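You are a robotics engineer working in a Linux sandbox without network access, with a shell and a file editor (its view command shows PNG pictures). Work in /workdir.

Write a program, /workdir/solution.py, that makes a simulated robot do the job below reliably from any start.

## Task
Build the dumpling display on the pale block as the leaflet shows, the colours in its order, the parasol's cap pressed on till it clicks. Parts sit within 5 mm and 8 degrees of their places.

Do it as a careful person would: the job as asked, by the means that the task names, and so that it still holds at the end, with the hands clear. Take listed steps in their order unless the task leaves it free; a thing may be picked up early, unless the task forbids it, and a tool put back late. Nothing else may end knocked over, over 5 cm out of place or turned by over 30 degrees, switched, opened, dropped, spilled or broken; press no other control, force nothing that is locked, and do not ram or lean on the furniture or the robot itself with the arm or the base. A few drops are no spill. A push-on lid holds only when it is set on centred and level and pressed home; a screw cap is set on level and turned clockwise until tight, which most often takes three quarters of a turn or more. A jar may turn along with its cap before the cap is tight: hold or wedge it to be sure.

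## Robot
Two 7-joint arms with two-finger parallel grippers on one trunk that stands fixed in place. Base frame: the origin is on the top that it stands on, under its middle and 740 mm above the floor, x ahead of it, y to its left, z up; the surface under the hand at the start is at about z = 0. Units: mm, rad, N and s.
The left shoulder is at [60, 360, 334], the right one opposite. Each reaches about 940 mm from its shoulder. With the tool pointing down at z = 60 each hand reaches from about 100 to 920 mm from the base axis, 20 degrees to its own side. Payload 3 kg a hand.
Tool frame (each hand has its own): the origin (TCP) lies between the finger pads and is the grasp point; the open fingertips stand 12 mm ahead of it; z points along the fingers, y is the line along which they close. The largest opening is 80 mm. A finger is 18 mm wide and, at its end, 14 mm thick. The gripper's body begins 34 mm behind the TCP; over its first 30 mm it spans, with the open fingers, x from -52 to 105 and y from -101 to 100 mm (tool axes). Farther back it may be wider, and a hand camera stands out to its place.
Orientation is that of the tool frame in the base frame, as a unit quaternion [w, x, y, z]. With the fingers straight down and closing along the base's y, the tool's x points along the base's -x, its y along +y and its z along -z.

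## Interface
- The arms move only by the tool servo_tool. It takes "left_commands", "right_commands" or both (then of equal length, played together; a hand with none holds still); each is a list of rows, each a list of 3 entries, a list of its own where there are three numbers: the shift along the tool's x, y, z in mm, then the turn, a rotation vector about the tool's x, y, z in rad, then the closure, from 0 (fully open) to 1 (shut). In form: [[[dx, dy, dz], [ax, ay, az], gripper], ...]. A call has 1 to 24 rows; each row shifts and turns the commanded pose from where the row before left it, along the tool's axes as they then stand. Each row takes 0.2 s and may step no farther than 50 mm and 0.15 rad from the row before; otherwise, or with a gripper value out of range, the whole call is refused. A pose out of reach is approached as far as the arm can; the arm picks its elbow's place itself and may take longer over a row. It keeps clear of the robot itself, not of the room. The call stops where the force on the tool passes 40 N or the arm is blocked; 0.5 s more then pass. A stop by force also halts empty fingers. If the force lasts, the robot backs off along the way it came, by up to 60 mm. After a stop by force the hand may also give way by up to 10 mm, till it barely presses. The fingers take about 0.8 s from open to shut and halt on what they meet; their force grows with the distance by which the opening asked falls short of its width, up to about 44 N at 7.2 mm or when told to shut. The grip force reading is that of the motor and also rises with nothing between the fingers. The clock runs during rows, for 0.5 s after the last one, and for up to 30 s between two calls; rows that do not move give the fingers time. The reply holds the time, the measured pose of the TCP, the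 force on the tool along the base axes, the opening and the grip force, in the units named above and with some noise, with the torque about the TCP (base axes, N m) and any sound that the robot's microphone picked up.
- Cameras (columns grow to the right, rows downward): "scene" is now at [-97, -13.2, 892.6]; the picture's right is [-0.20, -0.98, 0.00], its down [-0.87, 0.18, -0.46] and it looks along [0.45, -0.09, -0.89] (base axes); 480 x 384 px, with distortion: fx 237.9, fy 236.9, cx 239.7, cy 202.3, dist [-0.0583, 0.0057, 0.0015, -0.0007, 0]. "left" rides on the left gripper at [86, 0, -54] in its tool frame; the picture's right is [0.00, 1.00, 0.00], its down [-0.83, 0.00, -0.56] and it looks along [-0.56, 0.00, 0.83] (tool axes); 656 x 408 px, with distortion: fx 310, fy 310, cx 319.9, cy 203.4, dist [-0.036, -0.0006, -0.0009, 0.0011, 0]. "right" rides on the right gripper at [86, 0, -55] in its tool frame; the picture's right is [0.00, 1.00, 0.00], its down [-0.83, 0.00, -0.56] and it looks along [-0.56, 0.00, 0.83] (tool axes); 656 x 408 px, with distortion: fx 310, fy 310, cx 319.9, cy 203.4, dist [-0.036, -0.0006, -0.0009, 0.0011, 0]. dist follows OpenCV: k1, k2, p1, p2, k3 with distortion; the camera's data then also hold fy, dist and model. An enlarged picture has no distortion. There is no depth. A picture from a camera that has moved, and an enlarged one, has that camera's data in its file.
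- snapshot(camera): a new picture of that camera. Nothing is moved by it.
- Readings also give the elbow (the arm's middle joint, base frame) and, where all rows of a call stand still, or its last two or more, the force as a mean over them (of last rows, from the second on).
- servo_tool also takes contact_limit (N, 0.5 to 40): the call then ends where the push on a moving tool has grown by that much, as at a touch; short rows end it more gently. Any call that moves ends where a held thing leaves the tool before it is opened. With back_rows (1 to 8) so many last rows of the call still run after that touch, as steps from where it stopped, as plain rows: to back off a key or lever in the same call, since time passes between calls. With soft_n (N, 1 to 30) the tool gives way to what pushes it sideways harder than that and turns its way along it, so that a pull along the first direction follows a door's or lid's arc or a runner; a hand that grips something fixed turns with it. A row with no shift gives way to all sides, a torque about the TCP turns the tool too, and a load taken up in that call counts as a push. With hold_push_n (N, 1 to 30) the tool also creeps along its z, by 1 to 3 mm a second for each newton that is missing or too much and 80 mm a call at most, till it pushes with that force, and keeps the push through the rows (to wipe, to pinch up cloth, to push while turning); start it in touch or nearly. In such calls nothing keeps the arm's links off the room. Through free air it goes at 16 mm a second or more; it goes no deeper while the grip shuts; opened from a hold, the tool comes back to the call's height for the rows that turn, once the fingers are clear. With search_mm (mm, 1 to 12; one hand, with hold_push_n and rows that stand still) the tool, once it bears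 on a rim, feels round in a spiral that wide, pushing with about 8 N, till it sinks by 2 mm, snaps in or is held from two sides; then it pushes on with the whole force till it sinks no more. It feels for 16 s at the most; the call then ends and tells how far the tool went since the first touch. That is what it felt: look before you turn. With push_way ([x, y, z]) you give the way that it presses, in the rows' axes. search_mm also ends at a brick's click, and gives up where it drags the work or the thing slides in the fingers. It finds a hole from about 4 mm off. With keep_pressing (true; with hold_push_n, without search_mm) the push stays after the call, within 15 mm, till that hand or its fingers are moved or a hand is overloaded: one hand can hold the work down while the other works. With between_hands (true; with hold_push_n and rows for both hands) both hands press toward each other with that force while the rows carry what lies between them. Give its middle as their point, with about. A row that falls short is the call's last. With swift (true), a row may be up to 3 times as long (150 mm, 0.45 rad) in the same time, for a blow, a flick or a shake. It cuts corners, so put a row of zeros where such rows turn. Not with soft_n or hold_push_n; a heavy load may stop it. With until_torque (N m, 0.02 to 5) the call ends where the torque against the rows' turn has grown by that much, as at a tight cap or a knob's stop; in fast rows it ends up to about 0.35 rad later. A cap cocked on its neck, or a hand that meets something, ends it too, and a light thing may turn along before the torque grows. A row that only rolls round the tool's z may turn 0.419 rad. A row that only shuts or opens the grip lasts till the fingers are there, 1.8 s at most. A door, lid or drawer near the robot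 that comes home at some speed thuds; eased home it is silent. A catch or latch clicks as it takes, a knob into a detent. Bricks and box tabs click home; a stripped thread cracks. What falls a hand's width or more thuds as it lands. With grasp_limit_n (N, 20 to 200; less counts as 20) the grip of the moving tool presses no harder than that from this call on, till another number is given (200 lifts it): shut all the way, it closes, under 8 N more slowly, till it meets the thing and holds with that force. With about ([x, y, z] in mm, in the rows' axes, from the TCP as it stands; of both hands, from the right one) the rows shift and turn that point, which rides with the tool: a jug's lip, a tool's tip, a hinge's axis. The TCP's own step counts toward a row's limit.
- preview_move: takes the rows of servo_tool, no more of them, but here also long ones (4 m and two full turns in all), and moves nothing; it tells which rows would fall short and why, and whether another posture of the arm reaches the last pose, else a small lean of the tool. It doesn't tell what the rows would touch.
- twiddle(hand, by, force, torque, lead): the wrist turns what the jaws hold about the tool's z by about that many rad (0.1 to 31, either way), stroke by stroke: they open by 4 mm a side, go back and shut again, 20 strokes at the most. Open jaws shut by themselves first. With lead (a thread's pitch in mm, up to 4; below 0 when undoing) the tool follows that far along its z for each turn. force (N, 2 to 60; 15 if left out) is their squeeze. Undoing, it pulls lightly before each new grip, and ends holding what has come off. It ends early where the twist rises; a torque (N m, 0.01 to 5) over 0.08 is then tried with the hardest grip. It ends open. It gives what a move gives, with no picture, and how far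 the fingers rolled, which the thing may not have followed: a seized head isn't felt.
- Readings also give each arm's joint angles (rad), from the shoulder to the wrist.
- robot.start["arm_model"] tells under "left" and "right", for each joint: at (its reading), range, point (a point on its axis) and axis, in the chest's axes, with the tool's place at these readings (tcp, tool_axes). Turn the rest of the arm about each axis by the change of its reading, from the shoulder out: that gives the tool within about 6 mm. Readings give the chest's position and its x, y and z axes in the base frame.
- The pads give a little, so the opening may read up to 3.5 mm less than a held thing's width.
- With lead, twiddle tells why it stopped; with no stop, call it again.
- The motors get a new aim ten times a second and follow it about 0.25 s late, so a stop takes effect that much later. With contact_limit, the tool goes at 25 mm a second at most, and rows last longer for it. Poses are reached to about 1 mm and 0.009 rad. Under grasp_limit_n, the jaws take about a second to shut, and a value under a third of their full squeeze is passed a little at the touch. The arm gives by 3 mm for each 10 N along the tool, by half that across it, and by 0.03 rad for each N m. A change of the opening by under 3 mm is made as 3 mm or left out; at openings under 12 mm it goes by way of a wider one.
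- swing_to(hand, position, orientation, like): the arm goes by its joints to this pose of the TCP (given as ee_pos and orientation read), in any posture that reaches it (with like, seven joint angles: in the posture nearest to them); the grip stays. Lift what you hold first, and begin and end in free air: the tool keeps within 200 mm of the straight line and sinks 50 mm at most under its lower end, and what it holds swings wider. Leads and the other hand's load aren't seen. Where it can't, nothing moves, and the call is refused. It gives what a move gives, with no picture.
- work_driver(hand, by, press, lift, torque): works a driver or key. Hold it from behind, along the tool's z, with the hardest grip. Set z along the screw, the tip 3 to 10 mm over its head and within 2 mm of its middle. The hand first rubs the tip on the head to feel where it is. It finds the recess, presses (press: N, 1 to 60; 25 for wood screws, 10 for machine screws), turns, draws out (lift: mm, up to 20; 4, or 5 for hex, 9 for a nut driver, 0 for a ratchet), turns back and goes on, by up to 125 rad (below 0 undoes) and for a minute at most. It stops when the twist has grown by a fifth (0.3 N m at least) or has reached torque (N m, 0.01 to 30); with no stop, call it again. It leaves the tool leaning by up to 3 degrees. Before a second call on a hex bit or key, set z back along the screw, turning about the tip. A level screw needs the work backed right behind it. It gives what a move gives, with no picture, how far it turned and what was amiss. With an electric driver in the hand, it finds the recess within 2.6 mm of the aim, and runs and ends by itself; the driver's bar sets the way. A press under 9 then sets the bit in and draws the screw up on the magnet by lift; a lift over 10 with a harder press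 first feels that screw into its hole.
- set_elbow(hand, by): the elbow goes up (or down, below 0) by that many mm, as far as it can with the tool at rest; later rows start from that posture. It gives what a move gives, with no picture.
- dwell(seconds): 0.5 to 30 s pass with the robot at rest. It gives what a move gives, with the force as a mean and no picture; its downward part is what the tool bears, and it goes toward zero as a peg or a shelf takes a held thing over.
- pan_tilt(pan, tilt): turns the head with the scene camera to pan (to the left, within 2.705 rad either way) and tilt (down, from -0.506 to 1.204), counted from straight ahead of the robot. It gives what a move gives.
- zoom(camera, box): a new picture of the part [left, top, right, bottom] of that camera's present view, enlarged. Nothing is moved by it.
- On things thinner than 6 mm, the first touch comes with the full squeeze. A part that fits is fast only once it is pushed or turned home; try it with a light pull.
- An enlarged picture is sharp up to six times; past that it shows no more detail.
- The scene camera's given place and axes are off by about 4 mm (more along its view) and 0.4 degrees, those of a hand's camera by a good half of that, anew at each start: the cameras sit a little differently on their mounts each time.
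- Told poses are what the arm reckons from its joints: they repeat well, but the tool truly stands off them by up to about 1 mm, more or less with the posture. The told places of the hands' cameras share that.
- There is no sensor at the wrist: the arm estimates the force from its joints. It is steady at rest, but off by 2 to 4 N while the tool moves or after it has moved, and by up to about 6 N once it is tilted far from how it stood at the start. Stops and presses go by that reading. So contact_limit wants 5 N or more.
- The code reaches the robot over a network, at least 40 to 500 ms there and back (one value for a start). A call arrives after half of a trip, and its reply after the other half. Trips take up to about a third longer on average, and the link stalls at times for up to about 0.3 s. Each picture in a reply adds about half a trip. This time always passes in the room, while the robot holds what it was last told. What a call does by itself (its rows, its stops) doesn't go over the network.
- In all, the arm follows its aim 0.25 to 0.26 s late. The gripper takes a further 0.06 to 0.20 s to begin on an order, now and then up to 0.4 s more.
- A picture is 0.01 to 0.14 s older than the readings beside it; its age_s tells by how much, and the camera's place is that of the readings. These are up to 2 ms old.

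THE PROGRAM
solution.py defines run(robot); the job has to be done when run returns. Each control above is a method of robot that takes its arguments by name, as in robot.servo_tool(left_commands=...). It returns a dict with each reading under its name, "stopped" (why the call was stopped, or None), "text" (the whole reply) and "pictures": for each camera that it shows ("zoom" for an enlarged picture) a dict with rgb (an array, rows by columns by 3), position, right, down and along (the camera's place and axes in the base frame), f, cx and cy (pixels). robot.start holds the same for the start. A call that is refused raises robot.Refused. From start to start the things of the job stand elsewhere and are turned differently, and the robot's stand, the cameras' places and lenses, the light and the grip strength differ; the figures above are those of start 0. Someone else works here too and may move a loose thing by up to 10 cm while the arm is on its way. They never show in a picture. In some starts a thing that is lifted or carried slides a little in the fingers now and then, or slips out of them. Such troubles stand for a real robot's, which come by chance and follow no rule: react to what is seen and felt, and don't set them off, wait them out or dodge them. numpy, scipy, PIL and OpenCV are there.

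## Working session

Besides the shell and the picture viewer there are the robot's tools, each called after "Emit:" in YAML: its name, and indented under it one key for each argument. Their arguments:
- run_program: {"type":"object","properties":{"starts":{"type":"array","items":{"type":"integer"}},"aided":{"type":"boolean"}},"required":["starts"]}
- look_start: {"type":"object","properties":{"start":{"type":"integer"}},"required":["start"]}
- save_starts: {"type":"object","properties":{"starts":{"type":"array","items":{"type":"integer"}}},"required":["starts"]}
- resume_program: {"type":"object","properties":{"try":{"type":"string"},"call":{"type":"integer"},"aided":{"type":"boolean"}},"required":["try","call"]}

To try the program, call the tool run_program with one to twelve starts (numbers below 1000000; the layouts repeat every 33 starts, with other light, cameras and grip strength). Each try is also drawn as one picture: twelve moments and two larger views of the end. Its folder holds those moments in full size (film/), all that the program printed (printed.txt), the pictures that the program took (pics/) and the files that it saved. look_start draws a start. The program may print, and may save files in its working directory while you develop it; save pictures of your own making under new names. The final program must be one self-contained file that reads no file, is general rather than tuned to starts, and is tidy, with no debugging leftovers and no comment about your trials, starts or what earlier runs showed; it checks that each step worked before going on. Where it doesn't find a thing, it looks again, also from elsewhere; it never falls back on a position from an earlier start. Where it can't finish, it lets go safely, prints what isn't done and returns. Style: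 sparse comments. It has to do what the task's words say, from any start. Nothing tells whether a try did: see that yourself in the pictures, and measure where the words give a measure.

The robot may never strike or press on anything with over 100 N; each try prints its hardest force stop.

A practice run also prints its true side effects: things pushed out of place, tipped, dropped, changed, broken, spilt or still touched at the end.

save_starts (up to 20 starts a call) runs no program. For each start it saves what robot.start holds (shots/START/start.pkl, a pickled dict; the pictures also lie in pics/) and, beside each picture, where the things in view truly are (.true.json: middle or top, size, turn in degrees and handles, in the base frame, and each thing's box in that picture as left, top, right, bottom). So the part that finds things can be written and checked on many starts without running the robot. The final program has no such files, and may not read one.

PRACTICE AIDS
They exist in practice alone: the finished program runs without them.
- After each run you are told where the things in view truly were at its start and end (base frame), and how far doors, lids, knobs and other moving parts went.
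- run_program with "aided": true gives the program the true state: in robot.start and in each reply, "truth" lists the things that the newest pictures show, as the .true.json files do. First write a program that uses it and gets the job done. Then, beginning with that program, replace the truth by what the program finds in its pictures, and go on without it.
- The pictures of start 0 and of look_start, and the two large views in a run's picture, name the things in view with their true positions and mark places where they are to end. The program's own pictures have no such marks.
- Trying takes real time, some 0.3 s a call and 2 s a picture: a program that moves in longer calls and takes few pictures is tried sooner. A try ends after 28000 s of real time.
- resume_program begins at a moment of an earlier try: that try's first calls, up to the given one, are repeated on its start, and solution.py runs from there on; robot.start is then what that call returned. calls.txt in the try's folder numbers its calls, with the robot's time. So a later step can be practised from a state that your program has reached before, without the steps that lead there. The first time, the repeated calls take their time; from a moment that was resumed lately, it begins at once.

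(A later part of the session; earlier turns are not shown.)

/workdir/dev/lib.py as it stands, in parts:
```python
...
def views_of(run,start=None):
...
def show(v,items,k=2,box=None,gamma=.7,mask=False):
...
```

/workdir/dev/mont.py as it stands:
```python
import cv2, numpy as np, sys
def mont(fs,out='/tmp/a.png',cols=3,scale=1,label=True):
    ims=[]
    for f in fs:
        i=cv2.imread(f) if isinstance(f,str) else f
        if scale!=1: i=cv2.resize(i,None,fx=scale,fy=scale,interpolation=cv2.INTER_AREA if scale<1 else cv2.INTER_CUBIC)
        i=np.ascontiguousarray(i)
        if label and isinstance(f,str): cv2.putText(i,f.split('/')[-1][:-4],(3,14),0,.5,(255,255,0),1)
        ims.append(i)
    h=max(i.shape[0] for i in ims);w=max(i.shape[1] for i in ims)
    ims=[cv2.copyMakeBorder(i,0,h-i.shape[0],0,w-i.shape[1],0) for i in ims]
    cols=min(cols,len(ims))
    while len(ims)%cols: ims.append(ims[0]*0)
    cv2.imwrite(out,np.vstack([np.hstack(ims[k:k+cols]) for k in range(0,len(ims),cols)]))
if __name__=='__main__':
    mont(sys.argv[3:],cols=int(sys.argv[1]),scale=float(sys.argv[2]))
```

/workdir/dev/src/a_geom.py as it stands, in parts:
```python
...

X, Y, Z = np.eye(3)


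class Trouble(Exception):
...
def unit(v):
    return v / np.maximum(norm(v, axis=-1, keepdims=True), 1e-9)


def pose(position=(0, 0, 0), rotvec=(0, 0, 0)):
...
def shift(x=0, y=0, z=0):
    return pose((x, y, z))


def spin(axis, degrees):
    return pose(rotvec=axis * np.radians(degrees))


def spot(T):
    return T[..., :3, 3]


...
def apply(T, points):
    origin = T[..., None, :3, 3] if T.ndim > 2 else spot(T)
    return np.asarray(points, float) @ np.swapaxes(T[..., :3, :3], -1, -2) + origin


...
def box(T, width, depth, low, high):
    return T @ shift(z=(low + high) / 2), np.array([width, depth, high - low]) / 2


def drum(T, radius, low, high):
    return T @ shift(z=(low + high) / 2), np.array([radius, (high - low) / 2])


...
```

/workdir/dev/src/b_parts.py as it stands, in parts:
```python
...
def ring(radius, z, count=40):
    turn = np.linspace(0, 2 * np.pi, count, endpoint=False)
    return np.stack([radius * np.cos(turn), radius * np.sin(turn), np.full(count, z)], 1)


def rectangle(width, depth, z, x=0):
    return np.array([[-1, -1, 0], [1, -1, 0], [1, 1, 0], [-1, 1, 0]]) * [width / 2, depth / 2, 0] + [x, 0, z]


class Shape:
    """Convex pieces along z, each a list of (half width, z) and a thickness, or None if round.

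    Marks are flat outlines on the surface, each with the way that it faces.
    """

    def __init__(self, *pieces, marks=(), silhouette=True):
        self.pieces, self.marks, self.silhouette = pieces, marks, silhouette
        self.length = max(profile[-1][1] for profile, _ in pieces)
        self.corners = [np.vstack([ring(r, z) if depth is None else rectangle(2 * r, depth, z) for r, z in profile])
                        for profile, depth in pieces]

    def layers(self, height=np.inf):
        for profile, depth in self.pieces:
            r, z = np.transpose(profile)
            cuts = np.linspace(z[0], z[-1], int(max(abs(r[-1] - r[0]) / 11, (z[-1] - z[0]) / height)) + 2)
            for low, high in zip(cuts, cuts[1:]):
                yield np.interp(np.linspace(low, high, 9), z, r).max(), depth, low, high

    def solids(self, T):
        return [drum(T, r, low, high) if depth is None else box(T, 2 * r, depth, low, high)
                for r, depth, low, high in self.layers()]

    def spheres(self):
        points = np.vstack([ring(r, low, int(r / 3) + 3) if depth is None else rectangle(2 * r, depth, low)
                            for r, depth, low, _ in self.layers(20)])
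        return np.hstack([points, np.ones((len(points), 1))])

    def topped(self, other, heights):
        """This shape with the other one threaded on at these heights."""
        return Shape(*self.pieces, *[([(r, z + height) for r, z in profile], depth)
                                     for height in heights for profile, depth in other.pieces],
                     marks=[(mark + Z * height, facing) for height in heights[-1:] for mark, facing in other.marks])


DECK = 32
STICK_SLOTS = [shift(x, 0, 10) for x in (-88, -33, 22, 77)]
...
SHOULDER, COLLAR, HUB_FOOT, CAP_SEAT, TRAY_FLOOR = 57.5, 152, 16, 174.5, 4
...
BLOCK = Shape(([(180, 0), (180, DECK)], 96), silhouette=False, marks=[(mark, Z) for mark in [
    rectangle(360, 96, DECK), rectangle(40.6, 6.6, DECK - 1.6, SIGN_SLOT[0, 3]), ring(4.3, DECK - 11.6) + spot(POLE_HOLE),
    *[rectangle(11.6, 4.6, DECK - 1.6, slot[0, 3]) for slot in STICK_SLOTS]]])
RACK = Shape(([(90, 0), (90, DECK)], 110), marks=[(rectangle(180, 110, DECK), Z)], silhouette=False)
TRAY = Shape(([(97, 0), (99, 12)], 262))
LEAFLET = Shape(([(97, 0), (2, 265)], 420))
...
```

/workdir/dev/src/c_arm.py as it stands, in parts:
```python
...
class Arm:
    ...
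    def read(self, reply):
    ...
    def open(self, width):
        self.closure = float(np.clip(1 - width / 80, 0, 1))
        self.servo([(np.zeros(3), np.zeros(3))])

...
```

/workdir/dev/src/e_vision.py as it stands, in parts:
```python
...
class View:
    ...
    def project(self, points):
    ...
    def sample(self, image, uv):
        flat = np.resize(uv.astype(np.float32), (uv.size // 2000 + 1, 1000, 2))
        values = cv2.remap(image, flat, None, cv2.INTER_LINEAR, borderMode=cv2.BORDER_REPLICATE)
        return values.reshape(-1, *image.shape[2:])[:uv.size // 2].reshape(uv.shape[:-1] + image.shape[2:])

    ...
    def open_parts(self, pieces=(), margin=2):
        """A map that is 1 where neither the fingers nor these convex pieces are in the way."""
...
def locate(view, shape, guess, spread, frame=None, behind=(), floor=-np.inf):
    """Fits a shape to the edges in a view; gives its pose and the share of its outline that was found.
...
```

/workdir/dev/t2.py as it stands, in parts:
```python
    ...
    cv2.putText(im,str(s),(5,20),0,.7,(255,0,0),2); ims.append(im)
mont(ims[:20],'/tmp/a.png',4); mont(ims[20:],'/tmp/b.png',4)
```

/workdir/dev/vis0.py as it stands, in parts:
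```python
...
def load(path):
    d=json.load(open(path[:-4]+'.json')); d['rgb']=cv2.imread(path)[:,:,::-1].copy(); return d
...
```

Emit:
run_program:
  starts: [4,5,8,10,11,14,17,20,26,28,30]
  aided: true

```text
start 4: the program ran to its end; ended at 9 s after 8 calls; force stops 0; side effects: none; picture: runs/015_start4/film.png
truly, at the start (base frame, mm): bamboo stick middle [406.0, -268.0, 85.0], turned -89.0 degrees; bamboo stick middle [406.0, -313.0, 85.0], turned -89.0 degrees; bamboo stick middle [407.0, -358.0, 85.0], turned -89.0 degrees; bamboo stick middle [408.0, -403.0, 85.0], turned -89.0 degrees; green dumpling middle [324.0, 276.0, 18.0], turned -67.0 degrees; white dumpling middle [414.0, 381.0, 18.0], turned -67.0 degrees; pink dumpling middle [218.0, 367.0, 18.0], turned -67.0 degrees; brown dumpling middle [381.0, 300.0, 18.0], turned -67.0 degrees; yellow dumpling middle [276.0, 391.0, 18.0], turned -67.0 degrees; green dumpling middle [333.0, 415.0, 18.0], turned -67.0 degrees; green dumpling middle [242.0, 310.0, 18.0], turned -67.0 degrees; white dumpling middle [357.0, 358.0, 18.0], turned -67.0 degrees; pink dumpling middle [438.0, 324.0, 18.0], turned -67.0 degrees; brown dumpling middle [266.0, 253.0, 18.0], turned -67.0 degrees; yellow dumpling middle [390.0, 439.0, 18.0], turned -67.0 degrees; green dumpling middle [300.0, 334.0, 18.0], turned -67.0 degrees
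truly, at the end (base frame, mm): bamboo stick middle [406.0, -268.0, 85.0], turned -89.0 degrees; bamboo stick middle [406.0, -313.0, 85.0], turned -89.0 degrees; bamboo stick middle [407.0, -358.0, 85.0], turned -89.0 degrees; bamboo stick middle [408.0, -403.0, 85.0], turned -89.0 degrees; green dumpling middle [324.0, 276.0, 18.0], turned -67.0 degrees; white dumpling middle [414.0, 381.0, 18.0], turned -67.0 degrees; pink dumpling middle [218.0, 367.0, 18.0], turned -67.0 degrees; brown dumpling middle [381.0, 300.0, 18.0], turned -67.0 degrees; yellow dumpling middle [276.0, 391.0, 18.0], turned -67.0 degrees; green dumpling middle [333.0, 415.0, 18.0], turned -67.0 degrees; green dumpling middle [242.0, 310.0, 18.0], turned -67.0 degrees; white dumpling middle [357.0, 358.0, 18.0], turned -67.0 degrees; pink dumpling middle [438.0, 324.0, 18.0], turned -67.0 degrees; brown dumpling middle [266.0, 253.0, 18.0], turned -67.0 degrees; yellow dumpling middle [390.0, 439.0, 18.0], turned -67.0 degrees; green dumpling middle [300.0, 334.0, 18.0], turned -67.0 degrees
calls 8 real 15 in calls 15

start 5: the program ran to its end; ended at 8 s after 8 calls; force stops 0; side effects: none; picture: runs/015_start5/film.png
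truly, at the start (base frame, mm): bamboo stick middle [288.0, -326.0, 85.0], turned -89.0 degrees; bamboo stick middle [289.0, -371.0, 85.0], turned -89.0 degrees; bamboo stick middle [290.0, -416.0, 85.0], turned -89.0 degrees; bamboo stick middle [290.0, -461.0, 85.0], turned -89.0 degrees; green dumpling middle [266.0, 245.0, 18.0], turned -91.0 degrees; white dumpling middle [391.0, 304.0, 18.0], turned -91.0 degrees; pink dumpling middle [207.0, 371.0, 18.0], turned -91.0 degrees; brown dumpling middle [328.0, 244.0, 18.0], turned -91.0 degrees; yellow dumpling middle [268.0, 369.0, 18.0], turned -91.0 degrees; green dumpling middle [330.0, 368.0, 18.0], turned -91.0 degrees; green dumpling middle [205.0, 309.0, 18.0], turned -91.0 degrees; white dumpling middle [329.0, 306.0, 18.0], turned -91.0 degrees; pink dumpling middle [390.0, 242.0, 18.0], turned -91.0 degrees; brown dumpling middle [204.0, 247.0, 18.0], turned -91.0 degrees; yellow dumpling middle [392.0, 366.0, 18.0], turned -91.0 degrees; green dumpling middle [267.0, 307.0, 18.0], turned -91.0 degrees
truly, at the end (base frame, mm): bamboo stick middle [288.0, -326.0, 85.0], turned -89.0 degrees; bamboo stick middle [289.0, -371.0, 85.0], turned -89.0 degrees; bamboo stick middle [290.0, -416.0, 85.0], turned -89.0 degrees; bamboo stick middle [290.0, -461.0, 85.0], turned -89.0 degrees; green dumpling middle [266.0, 245.0, 18.0], turned -91.0 degrees; white dumpling middle [391.0, 304.0, 18.0], turned -91.0 degrees; pink dumpling middle [207.0, 371.0, 18.0], turned -91.0 degrees; brown dumpling middle [328.0, 244.0, 18.0], turned -91.0 degrees; yellow dumpling middle [268.0, 369.0, 18.0], turned -91.0 degrees; green dumpling middle [330.0, 368.0, 18.0], turned -91.0 degrees; green dumpling middle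 [205.0, 309.0, 18.0], turned -91.0 degrees; white dumpling middle [329.0, 306.0, 18.0], turned -91.0 degrees; pink dumpling middle [390.0, 242.0, 18.0], turned -91.0 degrees; brown dumpling middle [204.0, 247.0, 18.0], turned -91.0 degrees; yellow dumpling middle [392.0, 366.0, 18.0], turned -91.0 degrees; green dumpling middle [267.0, 307.0, 18.0], turned -91.0 degrees
calls 8 real 16 in calls 16

start 8: the program ran to its end; ended at 9 s after 8 calls; force stops 0; side effects: none; picture: runs/015_start8/film.png
truly, at the start (base frame, mm): bamboo stick middle [401.0, -451.0, 85.0], turned -93.0 degrees; green dumpling middle [296.0, 164.0, 18.0], turned -79.0 degrees; white dumpling middle [405.0, 249.0, 18.0], turned -79.0 degrees; pink dumpling middle [210.0, 273.0, 18.0], turned -79.0 degrees; brown dumpling middle [356.0, 176.0, 18.0], turned -79.0 degrees; yellow dumpling middle [271.0, 286.0, 18.0], turned -79.0 degrees; green dumpling middle [332.0, 298.0, 18.0], turned -79.0 degrees; green dumpling middle [222.0, 212.0, 18.0], turned -79.0 degrees; white dumpling middle [344.0, 237.0, 18.0], turned -79.0 degrees; pink dumpling middle [417.0, 189.0, 18.0], turned -79.0 degrees; brown dumpling middle [235.0, 152.0, 18.0], turned -79.0 degrees; yellow dumpling middle [392.0, 310.0, 18.0], turned -79.0 degrees; green dumpling middle [283.0, 225.0, 18.0], turned -79.0 degrees; blue sign middle [471.0, -386.0, 63.0], turned -93.0 degrees; parasol pole middle [465.0, -477.0, 102.0], turned -93.0 degrees; display leaflet middle [597.0, -92.0, 133.0], turned -85.0 degrees
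truly, at the end (base frame, mm): bamboo stick middle [407.0, -362.0, 85.0], turned -93.0 degrees; bamboo stick middle [404.0, -407.0, 85.0], turned -93.0 degrees; bamboo stick middle [401.0, -451.0, 85.0], turned -93.0 degrees; bamboo stick middle [399.0, -496.0, 85.0], turned -93.0 degrees; green dumpling middle [296.0, 164.0, 18.0], turned -79.0 degrees; white dumpling middle [405.0, 249.0, 18.0], turned -79.0 degrees; pink dumpling middle [210.0, 273.0, 18.0], turned -79.0 degrees; brown dumpling middle [356.0, 176.0, 18.0], turned -79.0 degrees; yellow dumpling middle [271.0, 286.0, 18.0], turned -79.0 degrees; green dumpling middle [332.0, 298.0, 18.0], turned -79.0 degrees; green dumpling middle [222.0, 212.0, 18.0], turned -79.0 degrees; white dumpling middle [344.0, 237.0, 18.0], turned -79.0 degrees; pink dumpling middle [417.0, 189.0, 18.0], turned -79.0 degrees; brown dumpling middle [235.0, 152.0, 18.0], turned -79.0 degrees; yellow dumpling middle [392.0, 310.0, 18.0], turned -79.0 degrees; green dumpling middle [283.0, 225.0, 18.0], turned -79.0 degrees
calls 8 real 16 in calls 16

start 10: the program ran to its end; ended at 10 s after 8 calls; force stops 0; side effects: none; picture: runs/015_start10/film.png
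truly, at the start (base frame, mm): bamboo stick middle [344.0, -340.0, 85.0], turned -87.0 degrees; bamboo stick middle [348.0, -430.0, 85.0], turned -87.0 degrees; bamboo stick middle [350.0, -475.0, 85.0], turned -87.0 degrees; green dumpling middle [377.0, 195.0, 18.0], turned -91.0 degrees; white dumpling middle [501.0, 255.0, 18.0], turned -91.0 degrees; pink dumpling middle [316.0, 319.0, 18.0], turned -91.0 degrees; brown dumpling middle [439.0, 194.0, 18.0], turned -91.0 degrees; yellow dumpling middle [378.0, 319.0, 18.0], turned -91.0 degrees; green dumpling middle [440.0, 318.0, 18.0], turned -91.0 degrees; green dumpling middle [316.0, 257.0, 18.0], turned -91.0 degrees; white dumpling middle [439.0, 256.0, 18.0], turned -91.0 degrees; pink dumpling middle [501.0, 193.0, 18.0], turned -91.0 degrees; brown dumpling middle [315.0, 195.0, 18.0], turned -91.0 degrees; yellow dumpling middle [502.0, 317.0, 18.0], turned -91.0 degrees; green dumpling middle [377.0, 257.0, 18.0], turned -91.0 degrees; blue sign middle [410.0, -357.0, 63.0], turned -87.0 degrees
truly, at the end (base frame, mm): bamboo stick middle [344.0, -340.0, 85.0], turned -87.0 degrees; bamboo stick middle [346.0, -385.0, 85.0], turned -87.0 degrees; bamboo stick middle [348.0, -430.0, 85.0], turned -87.0 degrees; bamboo stick middle [350.0, -475.0, 85.0], turned -87.0 degrees; green dumpling middle [377.0, 195.0, 18.0], turned -91.0 degrees; white dumpling middle [501.0, 255.0, 18.0], turned -91.0 degrees; pink dumpling middle [316.0, 319.0, 18.0], turned -91.0 degrees; brown dumpling middle [439.0, 194.0, 18.0], turned -91.0 degrees; yellow dumpling middle [378.0, 319.0, 18.0], turned -91.0 degrees; green dumpling middle [440.0, 318.0, 18.0], turned -91.0 degrees; green dumpling middle [316.0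, 257.0, 18.0], turned -91.0 degrees; white dumpling middle [439.0, 256.0, 18.0], turned -91.0 degrees; pink dumpling middle [501.0, 193.0, 18.0], turned -91.0 degrees; brown dumpling middle [315.0, 195.0, 18.0], turned -91.0 degrees; yellow dumpling middle [502.0, 317.0, 18.0], turned -91.0 degrees; green dumpling middle [377.0, 257.0, 18.0], turned -91.0 degrees
calls 8 real 18 in calls 18

start 11: the program ran to its end; ended at 9 s after 8 calls; force stops 0; side effects: none; picture: runs/015_start11/film.png
truly, at the start (base frame, mm): bamboo stick middle [221.0, -278.0, 85.0], turned -84.0 degrees; bamboo stick middle [226.0, -322.0, 85.0], turned -84.0 degrees; bamboo stick middle [231.0, -367.0, 85.0], turned -84.0 degrees; bamboo stick middle [236.0, -412.0, 85.0], turned -84.0 degrees; green dumpling middle [251.0, 248.0, 18.0], turned -94.0 degrees; white dumpling middle [379.0, 301.0, 18.0], turned -94.0 degrees; pink dumpling middle [199.0, 377.0, 18.0], turned -94.0 degrees; brown dumpling middle [312.0, 244.0, 18.0], turned -94.0 degrees; yellow dumpling middle [260.0, 372.0, 18.0], turned -94.0 degrees; green dumpling middle [322.0, 367.0, 18.0], turned -94.0 degrees; green dumpling middle [194.0, 315.0, 18.0], turned -94.0 degrees; white dumpling middle [317.0, 305.0, 18.0], turned -94.0 degrees; pink dumpling middle [374.0, 239.0, 18.0], turned -94.0 degrees; brown dumpling middle [189.0, 253.0, 18.0], turned -94.0 degrees; yellow dumpling middle [384.0, 362.0, 18.0], turned -94.0 degrees; green dumpling middle [256.0, 310.0, 18.0], turned -94.0 degrees
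truly, at the end (base frame, mm): bamboo stick middle [221.0, -278.0, 85.0], turned -84.0 degrees; bamboo stick middle [226.0, -322.0, 85.0], turned -84.0 degrees; bamboo stick middle [231.0, -367.0, 85.0], turned -84.0 degrees; bamboo stick middle [236.0, -412.0, 85.0], turned -84.0 degrees; green dumpling middle [251.0, 248.0, 18.0], turned -94.0 degrees; white dumpling middle [379.0, 301.0, 18.0], turned -94.0 degrees; pink dumpling middle [199.0, 377.0, 18.0], turned -94.0 degrees; brown dumpling middle [312.0, 244.0, 18.0], turned -94.0 degrees; yellow dumpling middle [260.0, 372.0, 18.0], turned -94.0 degrees; green dumpling middle [322.0, 367.0, 18.0], turned -94.0 degrees; green dumpling middle [194.0, 315.0, 18.0], turned -94.0 degrees; white dumpling middle [317.0, 305.0, 18.0], turned -94.0 degrees; pink dumpling middle [374.0, 239.0, 18.0], turned -94.0 degrees; brown dumpling middle [189.0, 253.0, 18.0], turned -94.0 degrees; yellow dumpling middle [384.0, 362.0, 18.0], turned -94.0 degrees; green dumpling middle [256.0, 310.0, 18.0], turned -94.0 degrees
calls 8 real 16 in calls 15

start 14: the program ran to its end; ended at 9 s after 8 calls; force stops 0; side effects: none; picture: runs/015_start14/film.png
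truly, at the start (base frame, mm): bamboo stick middle [334.0, -322.0, 85.0], turned -94.0 degrees; bamboo stick middle [331.0, -367.0, 85.0], turned -94.0 degrees; bamboo stick middle [328.0, -412.0, 85.0], turned -94.0 degrees; bamboo stick middle [325.0, -457.0, 85.0], turned -94.0 degrees; green dumpling middle [323.0, 157.0, 18.0], turned -85.0 degrees; white dumpling middle [442.0, 230.0, 18.0], turned -85.0 degrees; pink dumpling middle [251.0, 275.0, 18.0], turned -85.0 degrees; brown dumpling middle [385.0, 163.0, 18.0], turned -85.0 degrees; yellow dumpling middle [313.0, 281.0, 18.0], turned -85.0 degrees; green dumpling middle [374.0, 286.0, 18.0], turned -85.0 degrees; green dumpling middle [256.0, 214.0, 18.0], turned -85.0 degrees; white dumpling middle [380.0, 224.0, 18.0], turned -85.0 degrees; pink dumpling middle [447.0, 168.0, 18.0], turned -85.0 degrees; brown dumpling middle [262.0, 152.0, 18.0], turned -85.0 degrees; yellow dumpling middle [436.0, 292.0, 18.0], turned -85.0 degrees; green dumpling middle [318.0, 219.0, 18.0], turned -85.0 degrees
truly, at the end (base frame, mm): bamboo stick middle [334.0, -322.0, 85.0], turned -94.0 degrees; bamboo stick middle [331.0, -367.0, 85.0], turned -94.0 degrees; bamboo stick middle [328.0, -412.0, 85.0], turned -94.0 degrees; bamboo stick middle [325.0, -457.0, 85.0], turned -94.0 degrees; green dumpling middle [323.0, 157.0, 18.0], turned -85.0 degrees; white dumpling middle [442.0, 230.0, 18.0], turned -85.0 degrees; pink dumpling middle [251.0, 275.0, 18.0], turned -85.0 degrees; brown dumpling middle [385.0, 163.0, 18.0], turned -85.0 degrees; yellow dumpling middle [313.0, 281.0, 18.0], turned -85.0 degrees; green dumpling middle [374.0, 286.0, 18.0], turned -85.0 degrees; green dumpling middle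 [256.0, 214.0, 18.0], turned -85.0 degrees; white dumpling middle [380.0, 224.0, 18.0], turned -85.0 degrees; pink dumpling middle [447.0, 168.0, 18.0], turned -85.0 degrees; brown dumpling middle [262.0, 152.0, 18.0], turned -85.0 degrees; yellow dumpling middle [436.0, 292.0, 18.0], turned -85.0 degrees; green dumpling middle [318.0, 219.0, 18.0], turned -85.0 degrees
calls 8 real 16 in calls 16

start 17: the program ran to its end; ended at 8 s after 8 calls; force stops 0; side effects: none; picture: runs/015_start17/film.png
truly, at the start (base frame, mm): bamboo stick middle [257.0, -248.0, 85.0], turned -88.0 degrees; bamboo stick middle [261.0, -338.0, 85.0], turned -88.0 degrees; green dumpling middle [306.0, 330.0, 18.0], turned -88.0 degrees; white dumpling middle [428.0, 397.0, 18.0], turned -88.0 degrees; brown dumpling middle [368.0, 333.0, 18.0], turned -88.0 degrees; yellow dumpling middle [301.0, 454.0, 18.0], turned -88.0 degrees; green dumpling middle [363.0, 456.0, 18.0], turned -88.0 degrees; white dumpling middle [366.0, 395.0, 18.0], turned -88.0 degrees; pink dumpling middle [430.0, 335.0, 18.0], turned -88.0 degrees; brown dumpling middle [244.0, 327.0, 18.0], turned -88.0 degrees; yellow dumpling middle [425.0, 459.0, 18.0], turned -88.0 degrees; green dumpling middle [304.0, 392.0, 18.0], turned -88.0 degrees; blue sign middle [321.0, -220.0, 63.0], turned -88.0 degrees; parasol pole middle [325.0, -312.0, 102.0], turned -88.0 degrees; parasol canopy middle [120.0, -204.0, 19.0], turned 50.0 degrees; display leaflet middle [569.0, 55.0, 133.0], turned -90.0 degrees
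truly, at the end (base frame, mm): bamboo stick middle [255.0, -203.0, 85.0], turned -88.0 degrees; bamboo stick middle [257.0, -248.0, 85.0], turned -88.0 degrees; bamboo stick middle [259.0, -293.0, 85.0], turned -88.0 degrees; bamboo stick middle [261.0, -338.0, 85.0], turned -88.0 degrees; green dumpling middle [306.0, 330.0, 18.0], turned -88.0 degrees; white dumpling middle [428.0, 397.0, 18.0], turned -88.0 degrees; pink dumpling middle [239.0, 451.0, 18.0], turned -88.0 degrees; brown dumpling middle [368.0, 333.0, 18.0], turned -88.0 degrees; yellow dumpling middle [301.0, 454.0, 18.0], turned -88.0 degrees; green dumpling middle [363.0, 456.0, 18.0], turned -88.0 degrees; green dumpling middle [242.0, 389.0, 18.0], turned -88.0 degrees; white dumpling middle [366.0, 395.0, 18.0], turned -88.0 degrees; pink dumpling middle [430.0, 335.0, 18.0], turned -88.0 degrees; brown dumpling middle [244.0, 327.0, 18.0], turned -88.0 degrees; yellow dumpling middle [425.0, 459.0, 18.0], turned -88.0 degrees; green dumpling middle [304.0, 392.0, 18.0], turned -88.0 degrees
calls 8 real 16 in calls 16

start 20: the program ran to its end; ended at 8 s after 8 calls; force stops 0; side effects: none; picture: runs/015_start20/film.png
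truly, at the start (base frame, mm): bamboo stick middle [440.0, -265.0, 85.0], turned -117.0 degrees; bamboo stick middle [420.0, -306.0, 85.0], turned -117.0 degrees; bamboo stick middle [400.0, -346.0, 85.0], turned -117.0 degrees; bamboo stick middle [380.0, -386.0, 85.0], turned -117.0 degrees; green dumpling middle [304.0, 276.0, 18.0], turned -80.0 degrees; white dumpling middle [415.0, 359.0, 18.0], turned -80.0 degrees; pink dumpling middle [221.0, 387.0, 18.0], turned -80.0 degrees; brown dumpling middle [365.0, 287.0, 18.0], turned -80.0 degrees; yellow dumpling middle [282.0, 398.0, 18.0], turned -80.0 degrees; green dumpling middle [343.0, 409.0, 18.0], turned -80.0 degrees; green dumpling middle [232.0, 326.0, 18.0], turned -80.0 degrees; white dumpling middle [354.0, 348.0, 18.0], turned -80.0 degrees; pink dumpling middle [426.0, 298.0, 18.0], turned -80.0 degrees; brown dumpling middle [243.0, 265.0, 18.0], turned -80.0 degrees; yellow dumpling middle [404.0, 420.0, 18.0], turned -80.0 degrees; green dumpling middle [293.0, 337.0, 18.0], turned -80.0 degrees
truly, at the end (base frame, mm): bamboo stick middle [440.0, -265.0, 85.0], turned -117.0 degrees; bamboo stick middle [420.0, -306.0, 85.0], turned -117.0 degrees; bamboo stick middle [400.0, -346.0, 85.0], turned -117.0 degrees; bamboo stick middle [380.0, -386.0, 85.0], turned -117.0 degrees; green dumpling middle [304.0, 276.0, 18.0], turned -80.0 degrees; white dumpling middle [415.0, 359.0, 18.0], turned -80.0 degrees; pink dumpling middle [221.0, 387.0, 18.0], turned -80.0 degrees; brown dumpling middle [365.0, 287.0, 18.0], turned -80.0 degrees; yellow dumpling middle [282.0, 398.0, 18.0], turned -80.0 degrees; green dumpling middle [343.0, 409.0, 18.0], turned -80.0 degrees; green dumpling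 middle [232.0, 326.0, 18.0], turned -80.0 degrees; white dumpling middle [354.0, 348.0, 18.0], turned -80.0 degrees; pink dumpling middle [426.0, 298.0, 18.0], turned -80.0 degrees; brown dumpling middle [243.0, 265.0, 18.0], turned -80.0 degrees; yellow dumpling middle [404.0, 420.0, 18.0], turned -80.0 degrees; green dumpling middle [293.0, 337.0, 18.0], turned -80.0 degrees
calls 8 real 15 in calls 15

start 26: the program ran to its end; ended at 9 s after 8 calls; force stops 0; side effects: none; picture: runs/015_start26/film.png
truly, at the start (base frame, mm): bamboo stick middle [394.0, -317.0, 85.0], turned -94.0 degrees; bamboo stick middle [391.0, -362.0, 85.0], turned -94.0 degrees; green dumpling middle [305.0, 344.0, 18.0], turned -99.0 degrees; white dumpling middle [437.0, 385.0, 18.0], turned -99.0 degrees; pink dumpling middle [264.0, 476.0, 18.0], turned -99.0 degrees; brown dumpling middle [366.0, 334.0, 18.0], turned -99.0 degrees; yellow dumpling middle [325.0, 466.0, 18.0], turned -99.0 degrees; green dumpling middle [386.0, 456.0, 18.0], turned -99.0 degrees; green dumpling middle [254.0, 415.0, 18.0], turned -99.0 degrees; white dumpling middle [376.0, 395.0, 18.0], turned -99.0 degrees; pink dumpling middle [427.0, 324.0, 18.0], turned -99.0 degrees; brown dumpling middle [244.0, 354.0, 18.0], turned -99.0 degrees; yellow dumpling middle [447.0, 446.0, 18.0], turned -99.0 degrees; green dumpling middle [315.0, 405.0, 18.0], turned -99.0 degrees; blue sign middle [463.0, -252.0, 63.0], turned -94.0 degrees; parasol pole middle [457.0, -344.0, 102.0], turned -94.0 degrees
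truly, at the end (base frame, mm): bamboo stick middle [400.0, -228.0, 85.0], turned -94.0 degrees; bamboo stick middle [397.0, -273.0, 85.0], turned -94.0 degrees; bamboo stick middle [394.0, -317.0, 85.0], turned -94.0 degrees; bamboo stick middle [391.0, -362.0, 85.0], turned -94.0 degrees; green dumpling middle [305.0, 344.0, 18.0], turned -99.0 degrees; white dumpling middle [437.0, 385.0, 18.0], turned -99.0 degrees; pink dumpling middle [264.0, 476.0, 18.0], turned -99.0 degrees; brown dumpling middle [366.0, 334.0, 18.0], turned -99.0 degrees; yellow dumpling middle [325.0, 466.0, 18.0], turned -99.0 degrees; green dumpling middle [386.0, 456.0, 18.0], turned -99.0 degrees; green dumpling middle [254.0, 415.0, 18.0], turned -99.0 degrees; white dumpling middle [376.0, 395.0, 18.0], turned -99.0 degrees; pink dumpling middle [427.0, 324.0, 18.0], turned -99.0 degrees; brown dumpling middle [244.0, 354.0, 18.0], turned -99.0 degrees; yellow dumpling middle [447.0, 446.0, 18.0], turned -99.0 degrees; green dumpling middle [315.0, 405.0, 18.0], turned -99.0 degrees
calls 8 real 16 in calls 16

start 28: the program ran to its end; ended at 7 s after 8 calls; force stops 0; side effects: none; picture: runs/015_start28/film.png
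truly, at the start (base frame, mm): bamboo stick middle [339.0, -304.0, 85.0], turned -55.0 degrees; bamboo stick middle [365.0, -341.0, 85.0], turned -55.0 degrees; bamboo stick middle [390.0, -378.0, 85.0], turned -55.0 degrees; bamboo stick middle [416.0, -415.0, 85.0], turned -55.0 degrees; green dumpling middle [308.0, 258.0, 18.0], turned -78.0 degrees; white dumpling middle [416.0, 345.0, 18.0], turned -78.0 degrees; pink dumpling middle [222.0, 367.0, 18.0], turned -78.0 degrees; brown dumpling middle [369.0, 272.0, 18.0], turned -78.0 degrees; yellow dumpling middle [282.0, 380.0, 18.0], turned -78.0 degrees; green dumpling middle [343.0, 393.0, 18.0], turned -78.0 degrees; green dumpling middle [235.0, 306.0, 18.0], turned -78.0 degrees; white dumpling middle [356.0, 332.0, 18.0], turned -78.0 degrees; pink dumpling middle [429.0, 285.0, 18.0], turned -78.0 degrees; brown dumpling middle [248.0, 245.0, 18.0], turned -78.0 degrees; yellow dumpling middle [403.0, 406.0, 18.0], turned -78.0 degrees; green dumpling middle [295.0, 319.0, 18.0], turned -78.0 degrees
truly, at the end (base frame, mm): bamboo stick middle [339.0, -304.0, 85.0], turned -55.0 degrees; bamboo stick middle [365.0, -341.0, 85.0], turned -55.0 degrees; bamboo stick middle [390.0, -378.0, 85.0], turned -55.0 degrees; bamboo stick middle [416.0, -415.0, 85.0], turned -55.0 degrees; green dumpling middle [308.0, 258.0, 18.0], turned -78.0 degrees; white dumpling middle [416.0, 345.0, 18.0], turned -78.0 degrees; pink dumpling middle [222.0, 367.0, 18.0], turned -78.0 degrees; brown dumpling middle [369.0, 272.0, 18.0], turned -78.0 degrees; yellow dumpling middle [282.0, 380.0, 18.0], turned -78.0 degrees; green dumpling middle [343.0, 393.0, 18.0], turned -78.0 degrees; green dumpling middle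 [235.0, 306.0, 18.0], turned -78.0 degrees; white dumpling middle [356.0, 332.0, 18.0], turned -78.0 degrees; pink dumpling middle [429.0, 285.0, 18.0], turned -78.0 degrees; brown dumpling middle [248.0, 245.0, 18.0], turned -78.0 degrees; yellow dumpling middle [403.0, 406.0, 18.0], turned -78.0 degrees; green dumpling middle [295.0, 319.0, 18.0], turned -78.0 degrees
calls 8 real 15 in calls 14

start 30: the program ran to its end; ended at 9 s after 8 calls; force stops 0; side effects: none; picture: runs/015_start30/film.png
truly, at the start (base frame, mm): green dumpling middle [396.0, 335.0, 18.0], turned -85.0 degrees; white dumpling middle [514.0, 407.0, 18.0], turned -85.0 degrees; pink dumpling middle [324.0, 454.0, 18.0], turned -85.0 degrees; brown dumpling middle [457.0, 340.0, 18.0], turned -85.0 degrees; yellow dumpling middle [385.0, 459.0, 18.0], turned -85.0 degrees; green dumpling middle [447.0, 464.0, 18.0], turned -85.0 degrees; green dumpling middle [329.0, 392.0, 18.0], turned -85.0 degrees; white dumpling middle [452.0, 402.0, 18.0], turned -85.0 degrees; pink dumpling middle [519.0, 345.0, 18.0], turned -85.0 degrees; brown dumpling middle [334.0, 330.0, 18.0], turned -85.0 degrees; yellow dumpling middle [509.0, 469.0, 18.0], turned -85.0 degrees; green dumpling middle [390.0, 397.0, 18.0], turned -85.0 degrees; blue sign middle [443.0, -234.0, 63.0], turned -110.0 degrees; parasol pole middle [411.0, -320.0, 102.0], turned -110.0 degrees; parasol canopy middle [124.0, -107.0, 19.0], turned -122.0 degrees; display leaflet middle [621.0, 36.0, 133.0], turned -90.0 degrees
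truly, at the end (base frame, mm): bamboo stick middle [388.0, -193.0, 85.0], turned -110.0 degrees; bamboo stick middle [373.0, -235.0, 85.0], turned -110.0 degrees; bamboo stick middle [358.0, -277.0, 85.0], turned -110.0 degrees; bamboo stick middle [342.0, -320.0, 85.0], turned -110.0 degrees; green dumpling middle [396.0, 335.0, 18.0], turned -85.0 degrees; white dumpling middle [514.0, 407.0, 18.0], turned -85.0 degrees; pink dumpling middle [324.0, 454.0, 18.0], turned -85.0 degrees; brown dumpling middle [457.0, 340.0, 18.0], turned -85.0 degrees; yellow dumpling middle [385.0, 459.0, 18.0], turned -85.0 degrees; green dumpling middle [447.0, 464.0, 18.0], turned -85.0 degrees; green dumpling middle [329.0, 392.0, 18.0], turned -85.0 degrees; white dumpling middle [452.0, 402.0, 18.0], turned -85.0 degrees; pink dumpling middle [519.0, 345.0, 18.0], turned -85.0 degrees; brown dumpling middle [334.0, 330.0, 18.0], turned -85.0 degrees; yellow dumpling middle [509.0, 469.0, 18.0], turned -85.0 degrees; green dumpling middle [390.0, 397.0, 18.0], turned -85.0 degrees
calls 8 real 17 in calls 17
```

```bash
cd /workdir; cat >> dev/lib.py <<'E'
def topdown(v,z=10,s=2.4,X0=760,X1=20,Y0=300,Y1=-760):
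    y,x=np.meshgrid(np.arange(Y0,Y1,-s),np.arange(X0,X1,-s)); P=np.stack([x,y,x*0+z],-1)
    return v.sample(v.rgb,v.project(P))[:,:,::-1].copy(), (lambda p:(int((Y0-p[1])/s),int((X0-p[0])/s)))
SURV=[4,5,8,10,11,14,17,20,26,28,30]
E
python3 - <<'E'
from dev.lib import *
ims=[]
for st in SURV:
    get,V,arms,log=views_of(15,st)
    im,px=topdown(get(7))
    for gx in range(100,800,100):
        for gy in range(-700,300,100): cv2.circle(im,px((gx,gy)),1,(255,255,0) if gy and gx!=500 else (0,0,255),-1)
    cv2.putText(im,str(st),(5,20),0,.7,(255,0,0),2); ims.append(im)
mont(ims,'/tmp/a.png',4)
E
```

```text
(no output)
```

View /tmp/a.png

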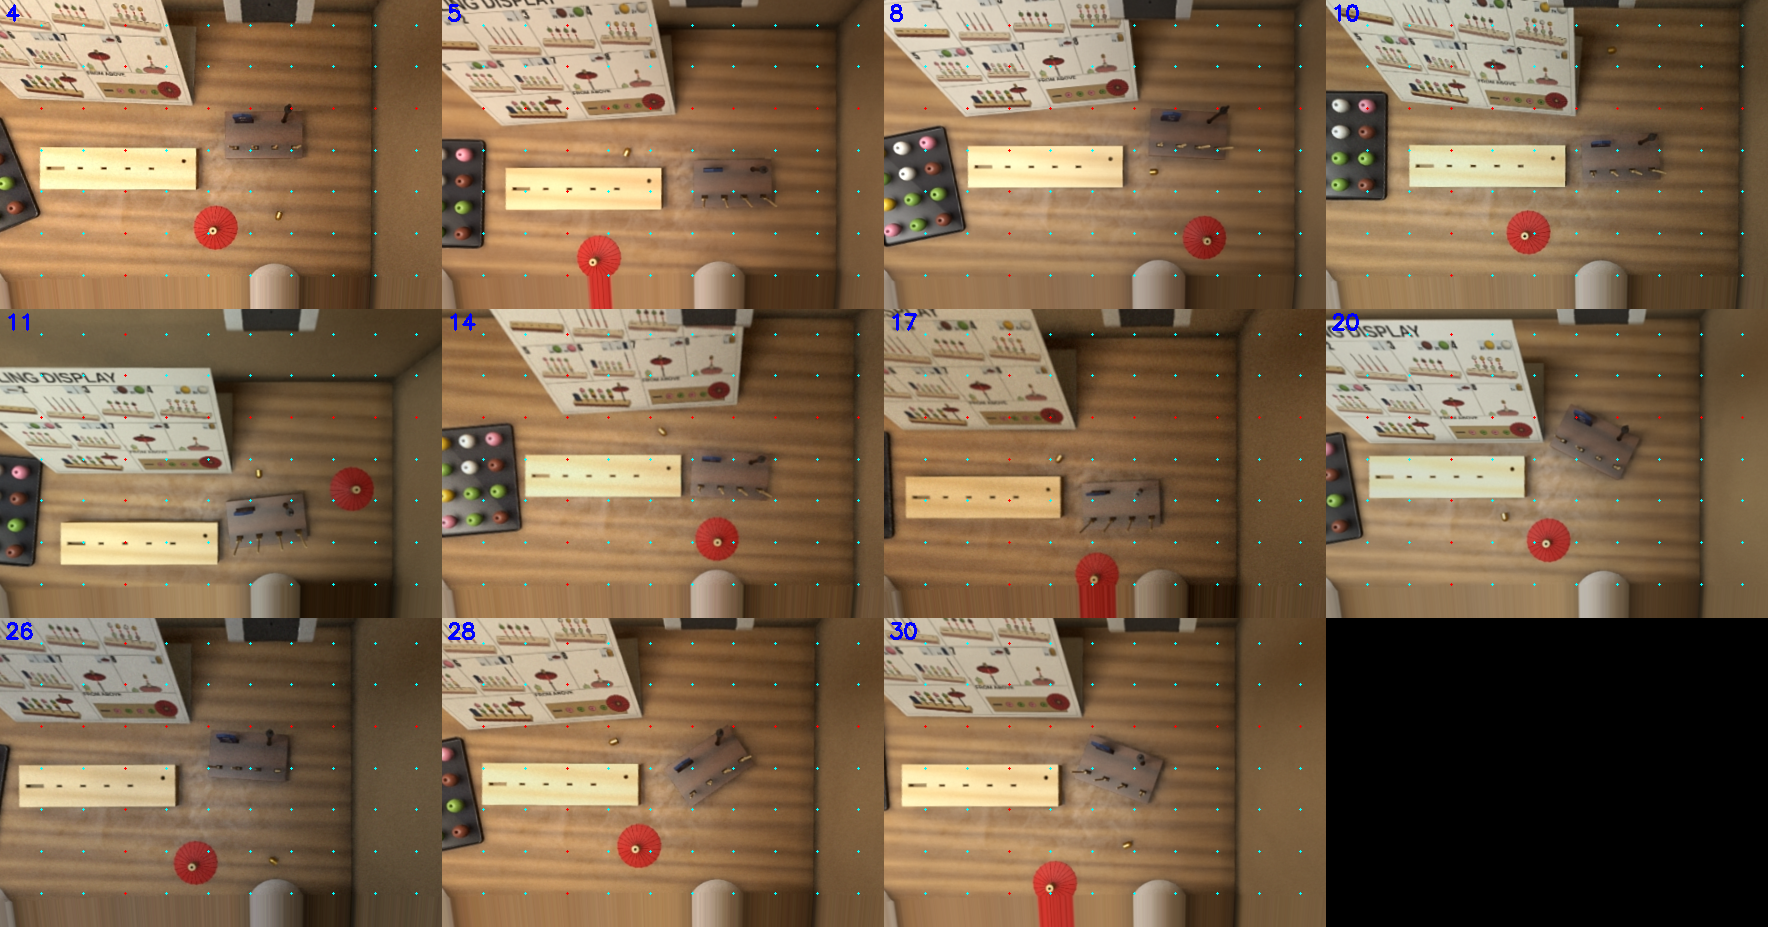

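```bash
cd /workdir; python3 - <<'E'
import re
s=open('dev/src/b_parts.py').read()
a=s.index('class Shape:'); b=s.index('DECK = 32')
s=s[:a]+'''class Shape:
    """Convex pieces along z, each a list of (half width, z) and a thickness, or None if round.

    Marks are flat outlines on the surface, each with the way that it faces.
    """

    def __init__(self, *pieces, marks=(), silhouette=True, solids=None):
        self.pieces, self.marks, self.silhouette = pieces, marks, silhouette
        self.length = max(profile[-1][1] for profile, _ in pieces)
        self.corners = [np.vstack([ring(r, z) if depth is None else rectangle(2 * r, depth, z) for r, z in profile])
                        for profile, depth in pieces]
        self.solids = solids or [drum(HERE, r, low, high) if depth is None else box(HERE, 2 * r, depth, low, high)
                                 for r, depth, low, high in self.layers()]
        points = np.vstack([ring(r, low, int(r / 3) + 3) if depth is None else rectangle(2 * r, depth, low)
                            for r, depth, low, _ in self.layers(20)])
        self.spheres = np.c_[points, np.ones(len(points))]

    def layers(self, height=np.inf):
        for profile, depth in self.pieces:
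            r, z = np.transpose(profile)
            cuts = np.linspace(z[0], z[-1], int(max(abs(r[-1] - r[0]) / 11, (z[-1] - z[0]) / height)) + 2)
            for low, high in zip(cuts, cuts[1:]):
                yield np.interp(np.linspace(low, high, 9), z, r).max(), depth, low, high

    def topped(self, other, heights):
        """This shape with the other one threaded on at these heights."""
        return Shape(*self.pieces, *[([(r, z + height) for r, z in profile], depth)
                                     for height in heights for profile, depth in other.pieces],
                     marks=[(mark + Z * height, facing) for height in heights[-1:] for mark, facing in other.marks])


'''+s[b:]
a=s.index('TRAY = Shape')
s=s[:a]+'''TRAY = Shape(([(99, 0), (99, 12)], 262), marks=[(rectangle(198, 262, 10), Z)], silhouette=False, solids=[
    box(HERE, 198, 262, 0, TRAY_FLOOR), *[box(shift(x), 9, 262, 0, 12) for x in (-94.5, 94.5)],
    *[box(shift(0, y), 198, 9, 0, 12) for y in (-126.5, 126.5)]])
PAGE = np.array([[-96.5, -210, 0], [-96.5, 210, 0], [45, 210, 265], [45, -210, 265]])
LEAFLET = Shape(([(97, 0), (97, 1)], 420), marks=[(PAGE, unit(Z - 2 * X))], silhouette=False, solids=[
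    box(shift(-96.5) @ spin(Y, 28.1), 6, 424, 0, 303), box(shift(96) @ spin(Y, -11), 6, 424, 0, 272)])
FIXTURES = {"block": BLOCK, "leaflet": LEAFLET, "tray": TRAY, "rack": RACK}


'''
open('dev/src/b_parts.py','w').write(s)
s=open('dev/src/a_geom.py').read()
s=s.replace("X, Y, Z = np.eye(3)\n","X, Y, Z = np.eye(3)\nHERE = np.eye(4)\n")
open('dev/src/a_geom.py','w').write(s)
E
cat > dev/src/f_find.py <<'E'
# ---------------------------------------------------------------- finding things

TABLE = (70, 720), (-700, 620)


def table_grid(step, area=TABLE):
    return np.stack(np.meshgrid(*[np.arange(*span, step) for span in area], [0], indexing="ij"), -1)[:, :, 0]


def sweep(views, mix, face, places, yaws):
    """The pose on the table at which a flat face stands out most from its surroundings, and by how much."""
    sides = np.roll(face, -1, 0) - face
    inward = unit(np.cross(np.cross(sides[0], sides[1]), sides))[:, None]
    border = face[:, None] + sides[:, None] * np.linspace(.1, .9, 6)[:, None]

    def best(places, yaws, gap):
        probes = np.stack([border + gap * inward, border - gap * inward])
        merits = np.zeros((len(yaws), len(places)))
        for view in views:
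            feature = cv2.GaussianBlur(view.logs @ np.float32(mix), (0, 0), gap / 8)
            layers = np.dstack([feature, view.open_parts()])
            for merit, yaw in zip(merits, yaws):
                inner, outer = view.sample(layers, view.project(
                    places[:, None, None] + apply(spin(Z, yaw), probes)[:, None]))
                contrast = (np.tanh(2.5 * (inner - outer)[..., 0]) * (inner * outer)[..., 1]).mean(2)
                merit += contrast.mean(1) + .5 * contrast.min(1)
        i, j = np.unravel_index(np.argmax(merits), merits.shape)
        return places[j], yaws[i], merits[i, j]

    place, yaw, _ = best(places, yaws, 12)
    place, yaw, merit = best(place + table_grid(2, [(-14, 15)] * 2).reshape(-1, 3), yaw + np.arange(-5, 5.1), 6)
    return pose(place) @ spin(Z, yaw), merit


def find_fixtures(views):
    """Block, leaflet, tray and rack in wide views; those that do not show are left out."""
    searches = [("block", (0, 1, 0), np.arange(-102, -77, 6)), ("leaflet", (-1, 0, 1.6), np.arange(-18, 19, 6)),
                ("tray", (-1, 0, 0), np.arange(-130, -49, 8)), ("rack", (-1.3, 0, .3), np.arange(-138, -41, 8))]
    found = {}
    for name, mix, yaws in searches:
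        shape = FIXTURES[name]
        places = table_grid(14).reshape(-1, 3)
        for other, T in found.items():
            reach = np.abs(FIXTURES[other].corners[0]).max(0)[:2] + 40
            places = places[(np.abs(apply(inv(T), places)[:, :2]) > reach).any(1)]
        T, merit = sweep(views, mix, shape.marks[0][0], places, yaws)
        fits = [locate(view, shape, T, (5, 5, 0, 0, 0, .025)) for view in views if view.arm]
        if merit > .5:
            found[name] = max(fits, key=lambda fit: fit[1])[0]
        DEBUG.append((name, merit, [f[1] for f in fits]))
    return found
DEBUG=[]

E
cat > dev/t4.py <<'E'
import sys; sys.path.insert(0,'/workdir')
from dev.lib import *
import dev.lib as lib
def truth(st,log):
    th=[t for n,k,r,_ in log if n=='snapshot' and k['camera']=='scene' for t in r['truth']]
    for f in glob.glob(f'shots/{st}/pics/*.true.json'): th+=[t for t in json.load(open(f))['things'] if 'stick' not in t['name'] and 'dump' not in t['name']]
    S=[t for t in th if 'stick' in t['name']]; B=[t for t in th if 'dump' in t['name']]
    R=spin(Z,S[0]['yaw']); rack=pose(np.mean([t['centre'] for t in S],0)*[1,1,0])@R@shift(-2.3,32)
    tray=pose(np.mean([t['centre'] for t in B],0)*[1,1,0])@spin(Z,B[0]['yaw'])
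    out=dict(rack=rack,tray=tray)
    for t in th:
        if 'leaflet' in t['name']: out['leaflet']=pose(np.array(t['centre'])*[1,1,0])@spin(Z,t['yaw']+90)
    return out,th
if __name__=='__main__':
  F={}
  for run,st in [(14,0),(14,1),(14,2)]+[(15,s) for s in SURV]:
    get,V,arms,log=views_of(run,st); vs=[get(i) for i in (5,6,7)]
    t=time.time(); DEBUG.clear(); f=find_fixtures(vs); F[st]=f; tr,th=truth(st,log)
    print(st,round(time.time()-t,1),*[f"{n[:2]} {m:.1f} {np.round(s,1)}"+(f" err{six(inv(tr[n])@f[n])[[0,1,5]].round(0)}" if n in tr and n in f else '') for n,m,s in DEBUG],sep=' | ')
    for t in th:
        if t['name'] in('blue sign','parasol pole') and 0: print('    ',t['name'],apply(inv(tr['rack']),t['centre']))
  pickle.dump(F,open('/tmp/fix.pkl','wb'))
E
python3 dev/t4.py
```

```text
0 | 5.4 | bl 3.8 [0.9 0.9] | le 2.2 [0.6 0.7] | tr 3.2 [0.9 0.9] err[ 3.  3. -1.] | ra 0.8 [0.6 0.5] err[-0. -9. -3.]
1 | 4.1 | bl 3.6 [0.7 0.9] | le 2.1 [0.6 0.7] | tr 1.8 [0.7 0.9] err[ 3. -3.  0.] | ra 1.1 [0.3 0.3] err[-12.   5.   6.]
2 | 3.9 | bl 3.6 [0.9 0.7] | le 2.2 [0.6 0.6] | tr 2.5 [0.9 0.9] err[ 1.  5. -0.] | ra 0.7 [0.5 0.3] err[-26.   2.   2.]
4 | 4.0 | bl 3.5 [0.8 0.9] | le 2.4 [0.6 0.7] | tr 2.0 [0.7 0.9] err[ 4. -1. -1.] | ra 0.9 [0.3 0.3] err[  5. -26.  -6.]
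5 | 3.8 | bl 2.1 [0.9 0.9] | le 1.8 [0.7 0.8] | tr 1.4 [0.8 0.9] err[ 3. -0. -0.] | ra 0.8 [0.2 0.3] err[ 12.   3. -36.]
8 | 3.6 | bl 3.2 [0.9 1. ] | le 1.9 [0.6 0.7] err[1. 1. 0.] | tr 2.5 [0.9 0.7] err[ 3. -1.  0.] | ra 0.9 [0.7 0.6] err[-48.  -1.   1.]
10 | 3.6 | bl 3.7 [0.9 0.9] | le 2.5 [0.7 0.7] | tr 3.4 [0.8 0.9] err[5. 4. 0.] | ra 1.2 [0.6 0.4] err[-45.   0.  -3.]
11 | 3.9 | bl 3.7 [0.9 0.7] | le 1.9 [0.6 0.6] | tr 2.5 [0.9 0.8] err[-2. -5. -0.] | ra 1.3 [0.8 0.6] err[-6. -3. -1.]
14 | 3.7 | bl 3.8 [0.9 0.9] | le 2.3 [0.6 0.8] | tr 2.8 [0.8 0.8] err[ 5.  1. -0.] | ra 1.4 [0.5 0.4] err[-20.  -4.   2.]
17 | 4.2 | bl 3.7 [0.9 0.9] | le 3.0 [0.6 0.7] err[ 1. -4.  0.] | tr 2.2 [0.9 0.7] err[ 3. -3.  1.] | ra 1.1 [0.4 0.3] err[-72. -21.  -4.]
20 | 4.1 | bl 2.1 [0.9 0.9] | le 1.4 [0.6 0.7] | tr 1.4 [0.9 0.9] err[12. -3.  0.] | ra 1.0 [0.7 0.6] err[ 2. -4. -0.]
26 | 4.0 | bl 3.5 [0.9 0.8] | le 2.6 [0.6 0.6] | tr 1.9 [0.8 0.9] err[ 8. -3. -0.] | ra 1.1 [0.5 0.5] err[-65. -12.   1.]
28 | 3.5 | bl 3.9 [0.8 0.9] | le 2.8 [0.6 0.7] | tr 2.9 [0.9 0.9] err[ 6.  4. -0.] | ra 1.2 [0.7 0.4] err[-22.  -1.   0.]Traceback (most recent call last):
  File "/workdir/dev/t4.py", line 18, in <module>
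    t=time.time(); DEBUG.clear(); f=find_fixtures(vs); F[st]=f; tr,th=truth(st,log)
                                                                      ~~~~~^^^^^^^^
  File "/workdir/dev/t4.py", line 8, in truth
    R=spin(Z,S[0]['yaw']); rack=pose(np.mean([t['centre'] for t in S],0)*[1,1,0])@R@shift(-2.3,32)
             ~^^^
IndexError: list index out of range
```

```bash
cd /workdir; sed -i "s/    R=spin(Z,S\[0\]\['yaw'\]);/    S=S or [dict(yaw=-110,centre=(365.25,-256.25,0))]\n    R=spin(Z,S[0]['yaw']);/" dev/t4.py; python3 - <<'E'
from dev.t4 import *
ims=[]
for st in (5,17,26,8):
    get,V,arms,log=views_of(15,st); tr,th=truth(st,log)
    for i in (5,7,8):
        v=get(i); c=v.project(spot(tr['rack'])); h=45 if i<8 else 90
        im=show(v,[(RACK,tr['rack'])] if i==7 else [],k=4 if i<8 else 2,box=[max(0,c[0]-1.3*h),max(0,c[1]-h),c[0]+1.3*h,c[1]+h]); ims.append(im)
    v=get(6); c=v.project(spot(tr['tray'])); h=85
    ims.append(show(v,[(TRAY,tr['tray'])],k=2.2,box=[c[0]-h,max(0,c[1]-h),c[0]+h,c[1]+h]))
mont(ims,'/tmp/a.png',4)
E
```

```text
(no output)
```

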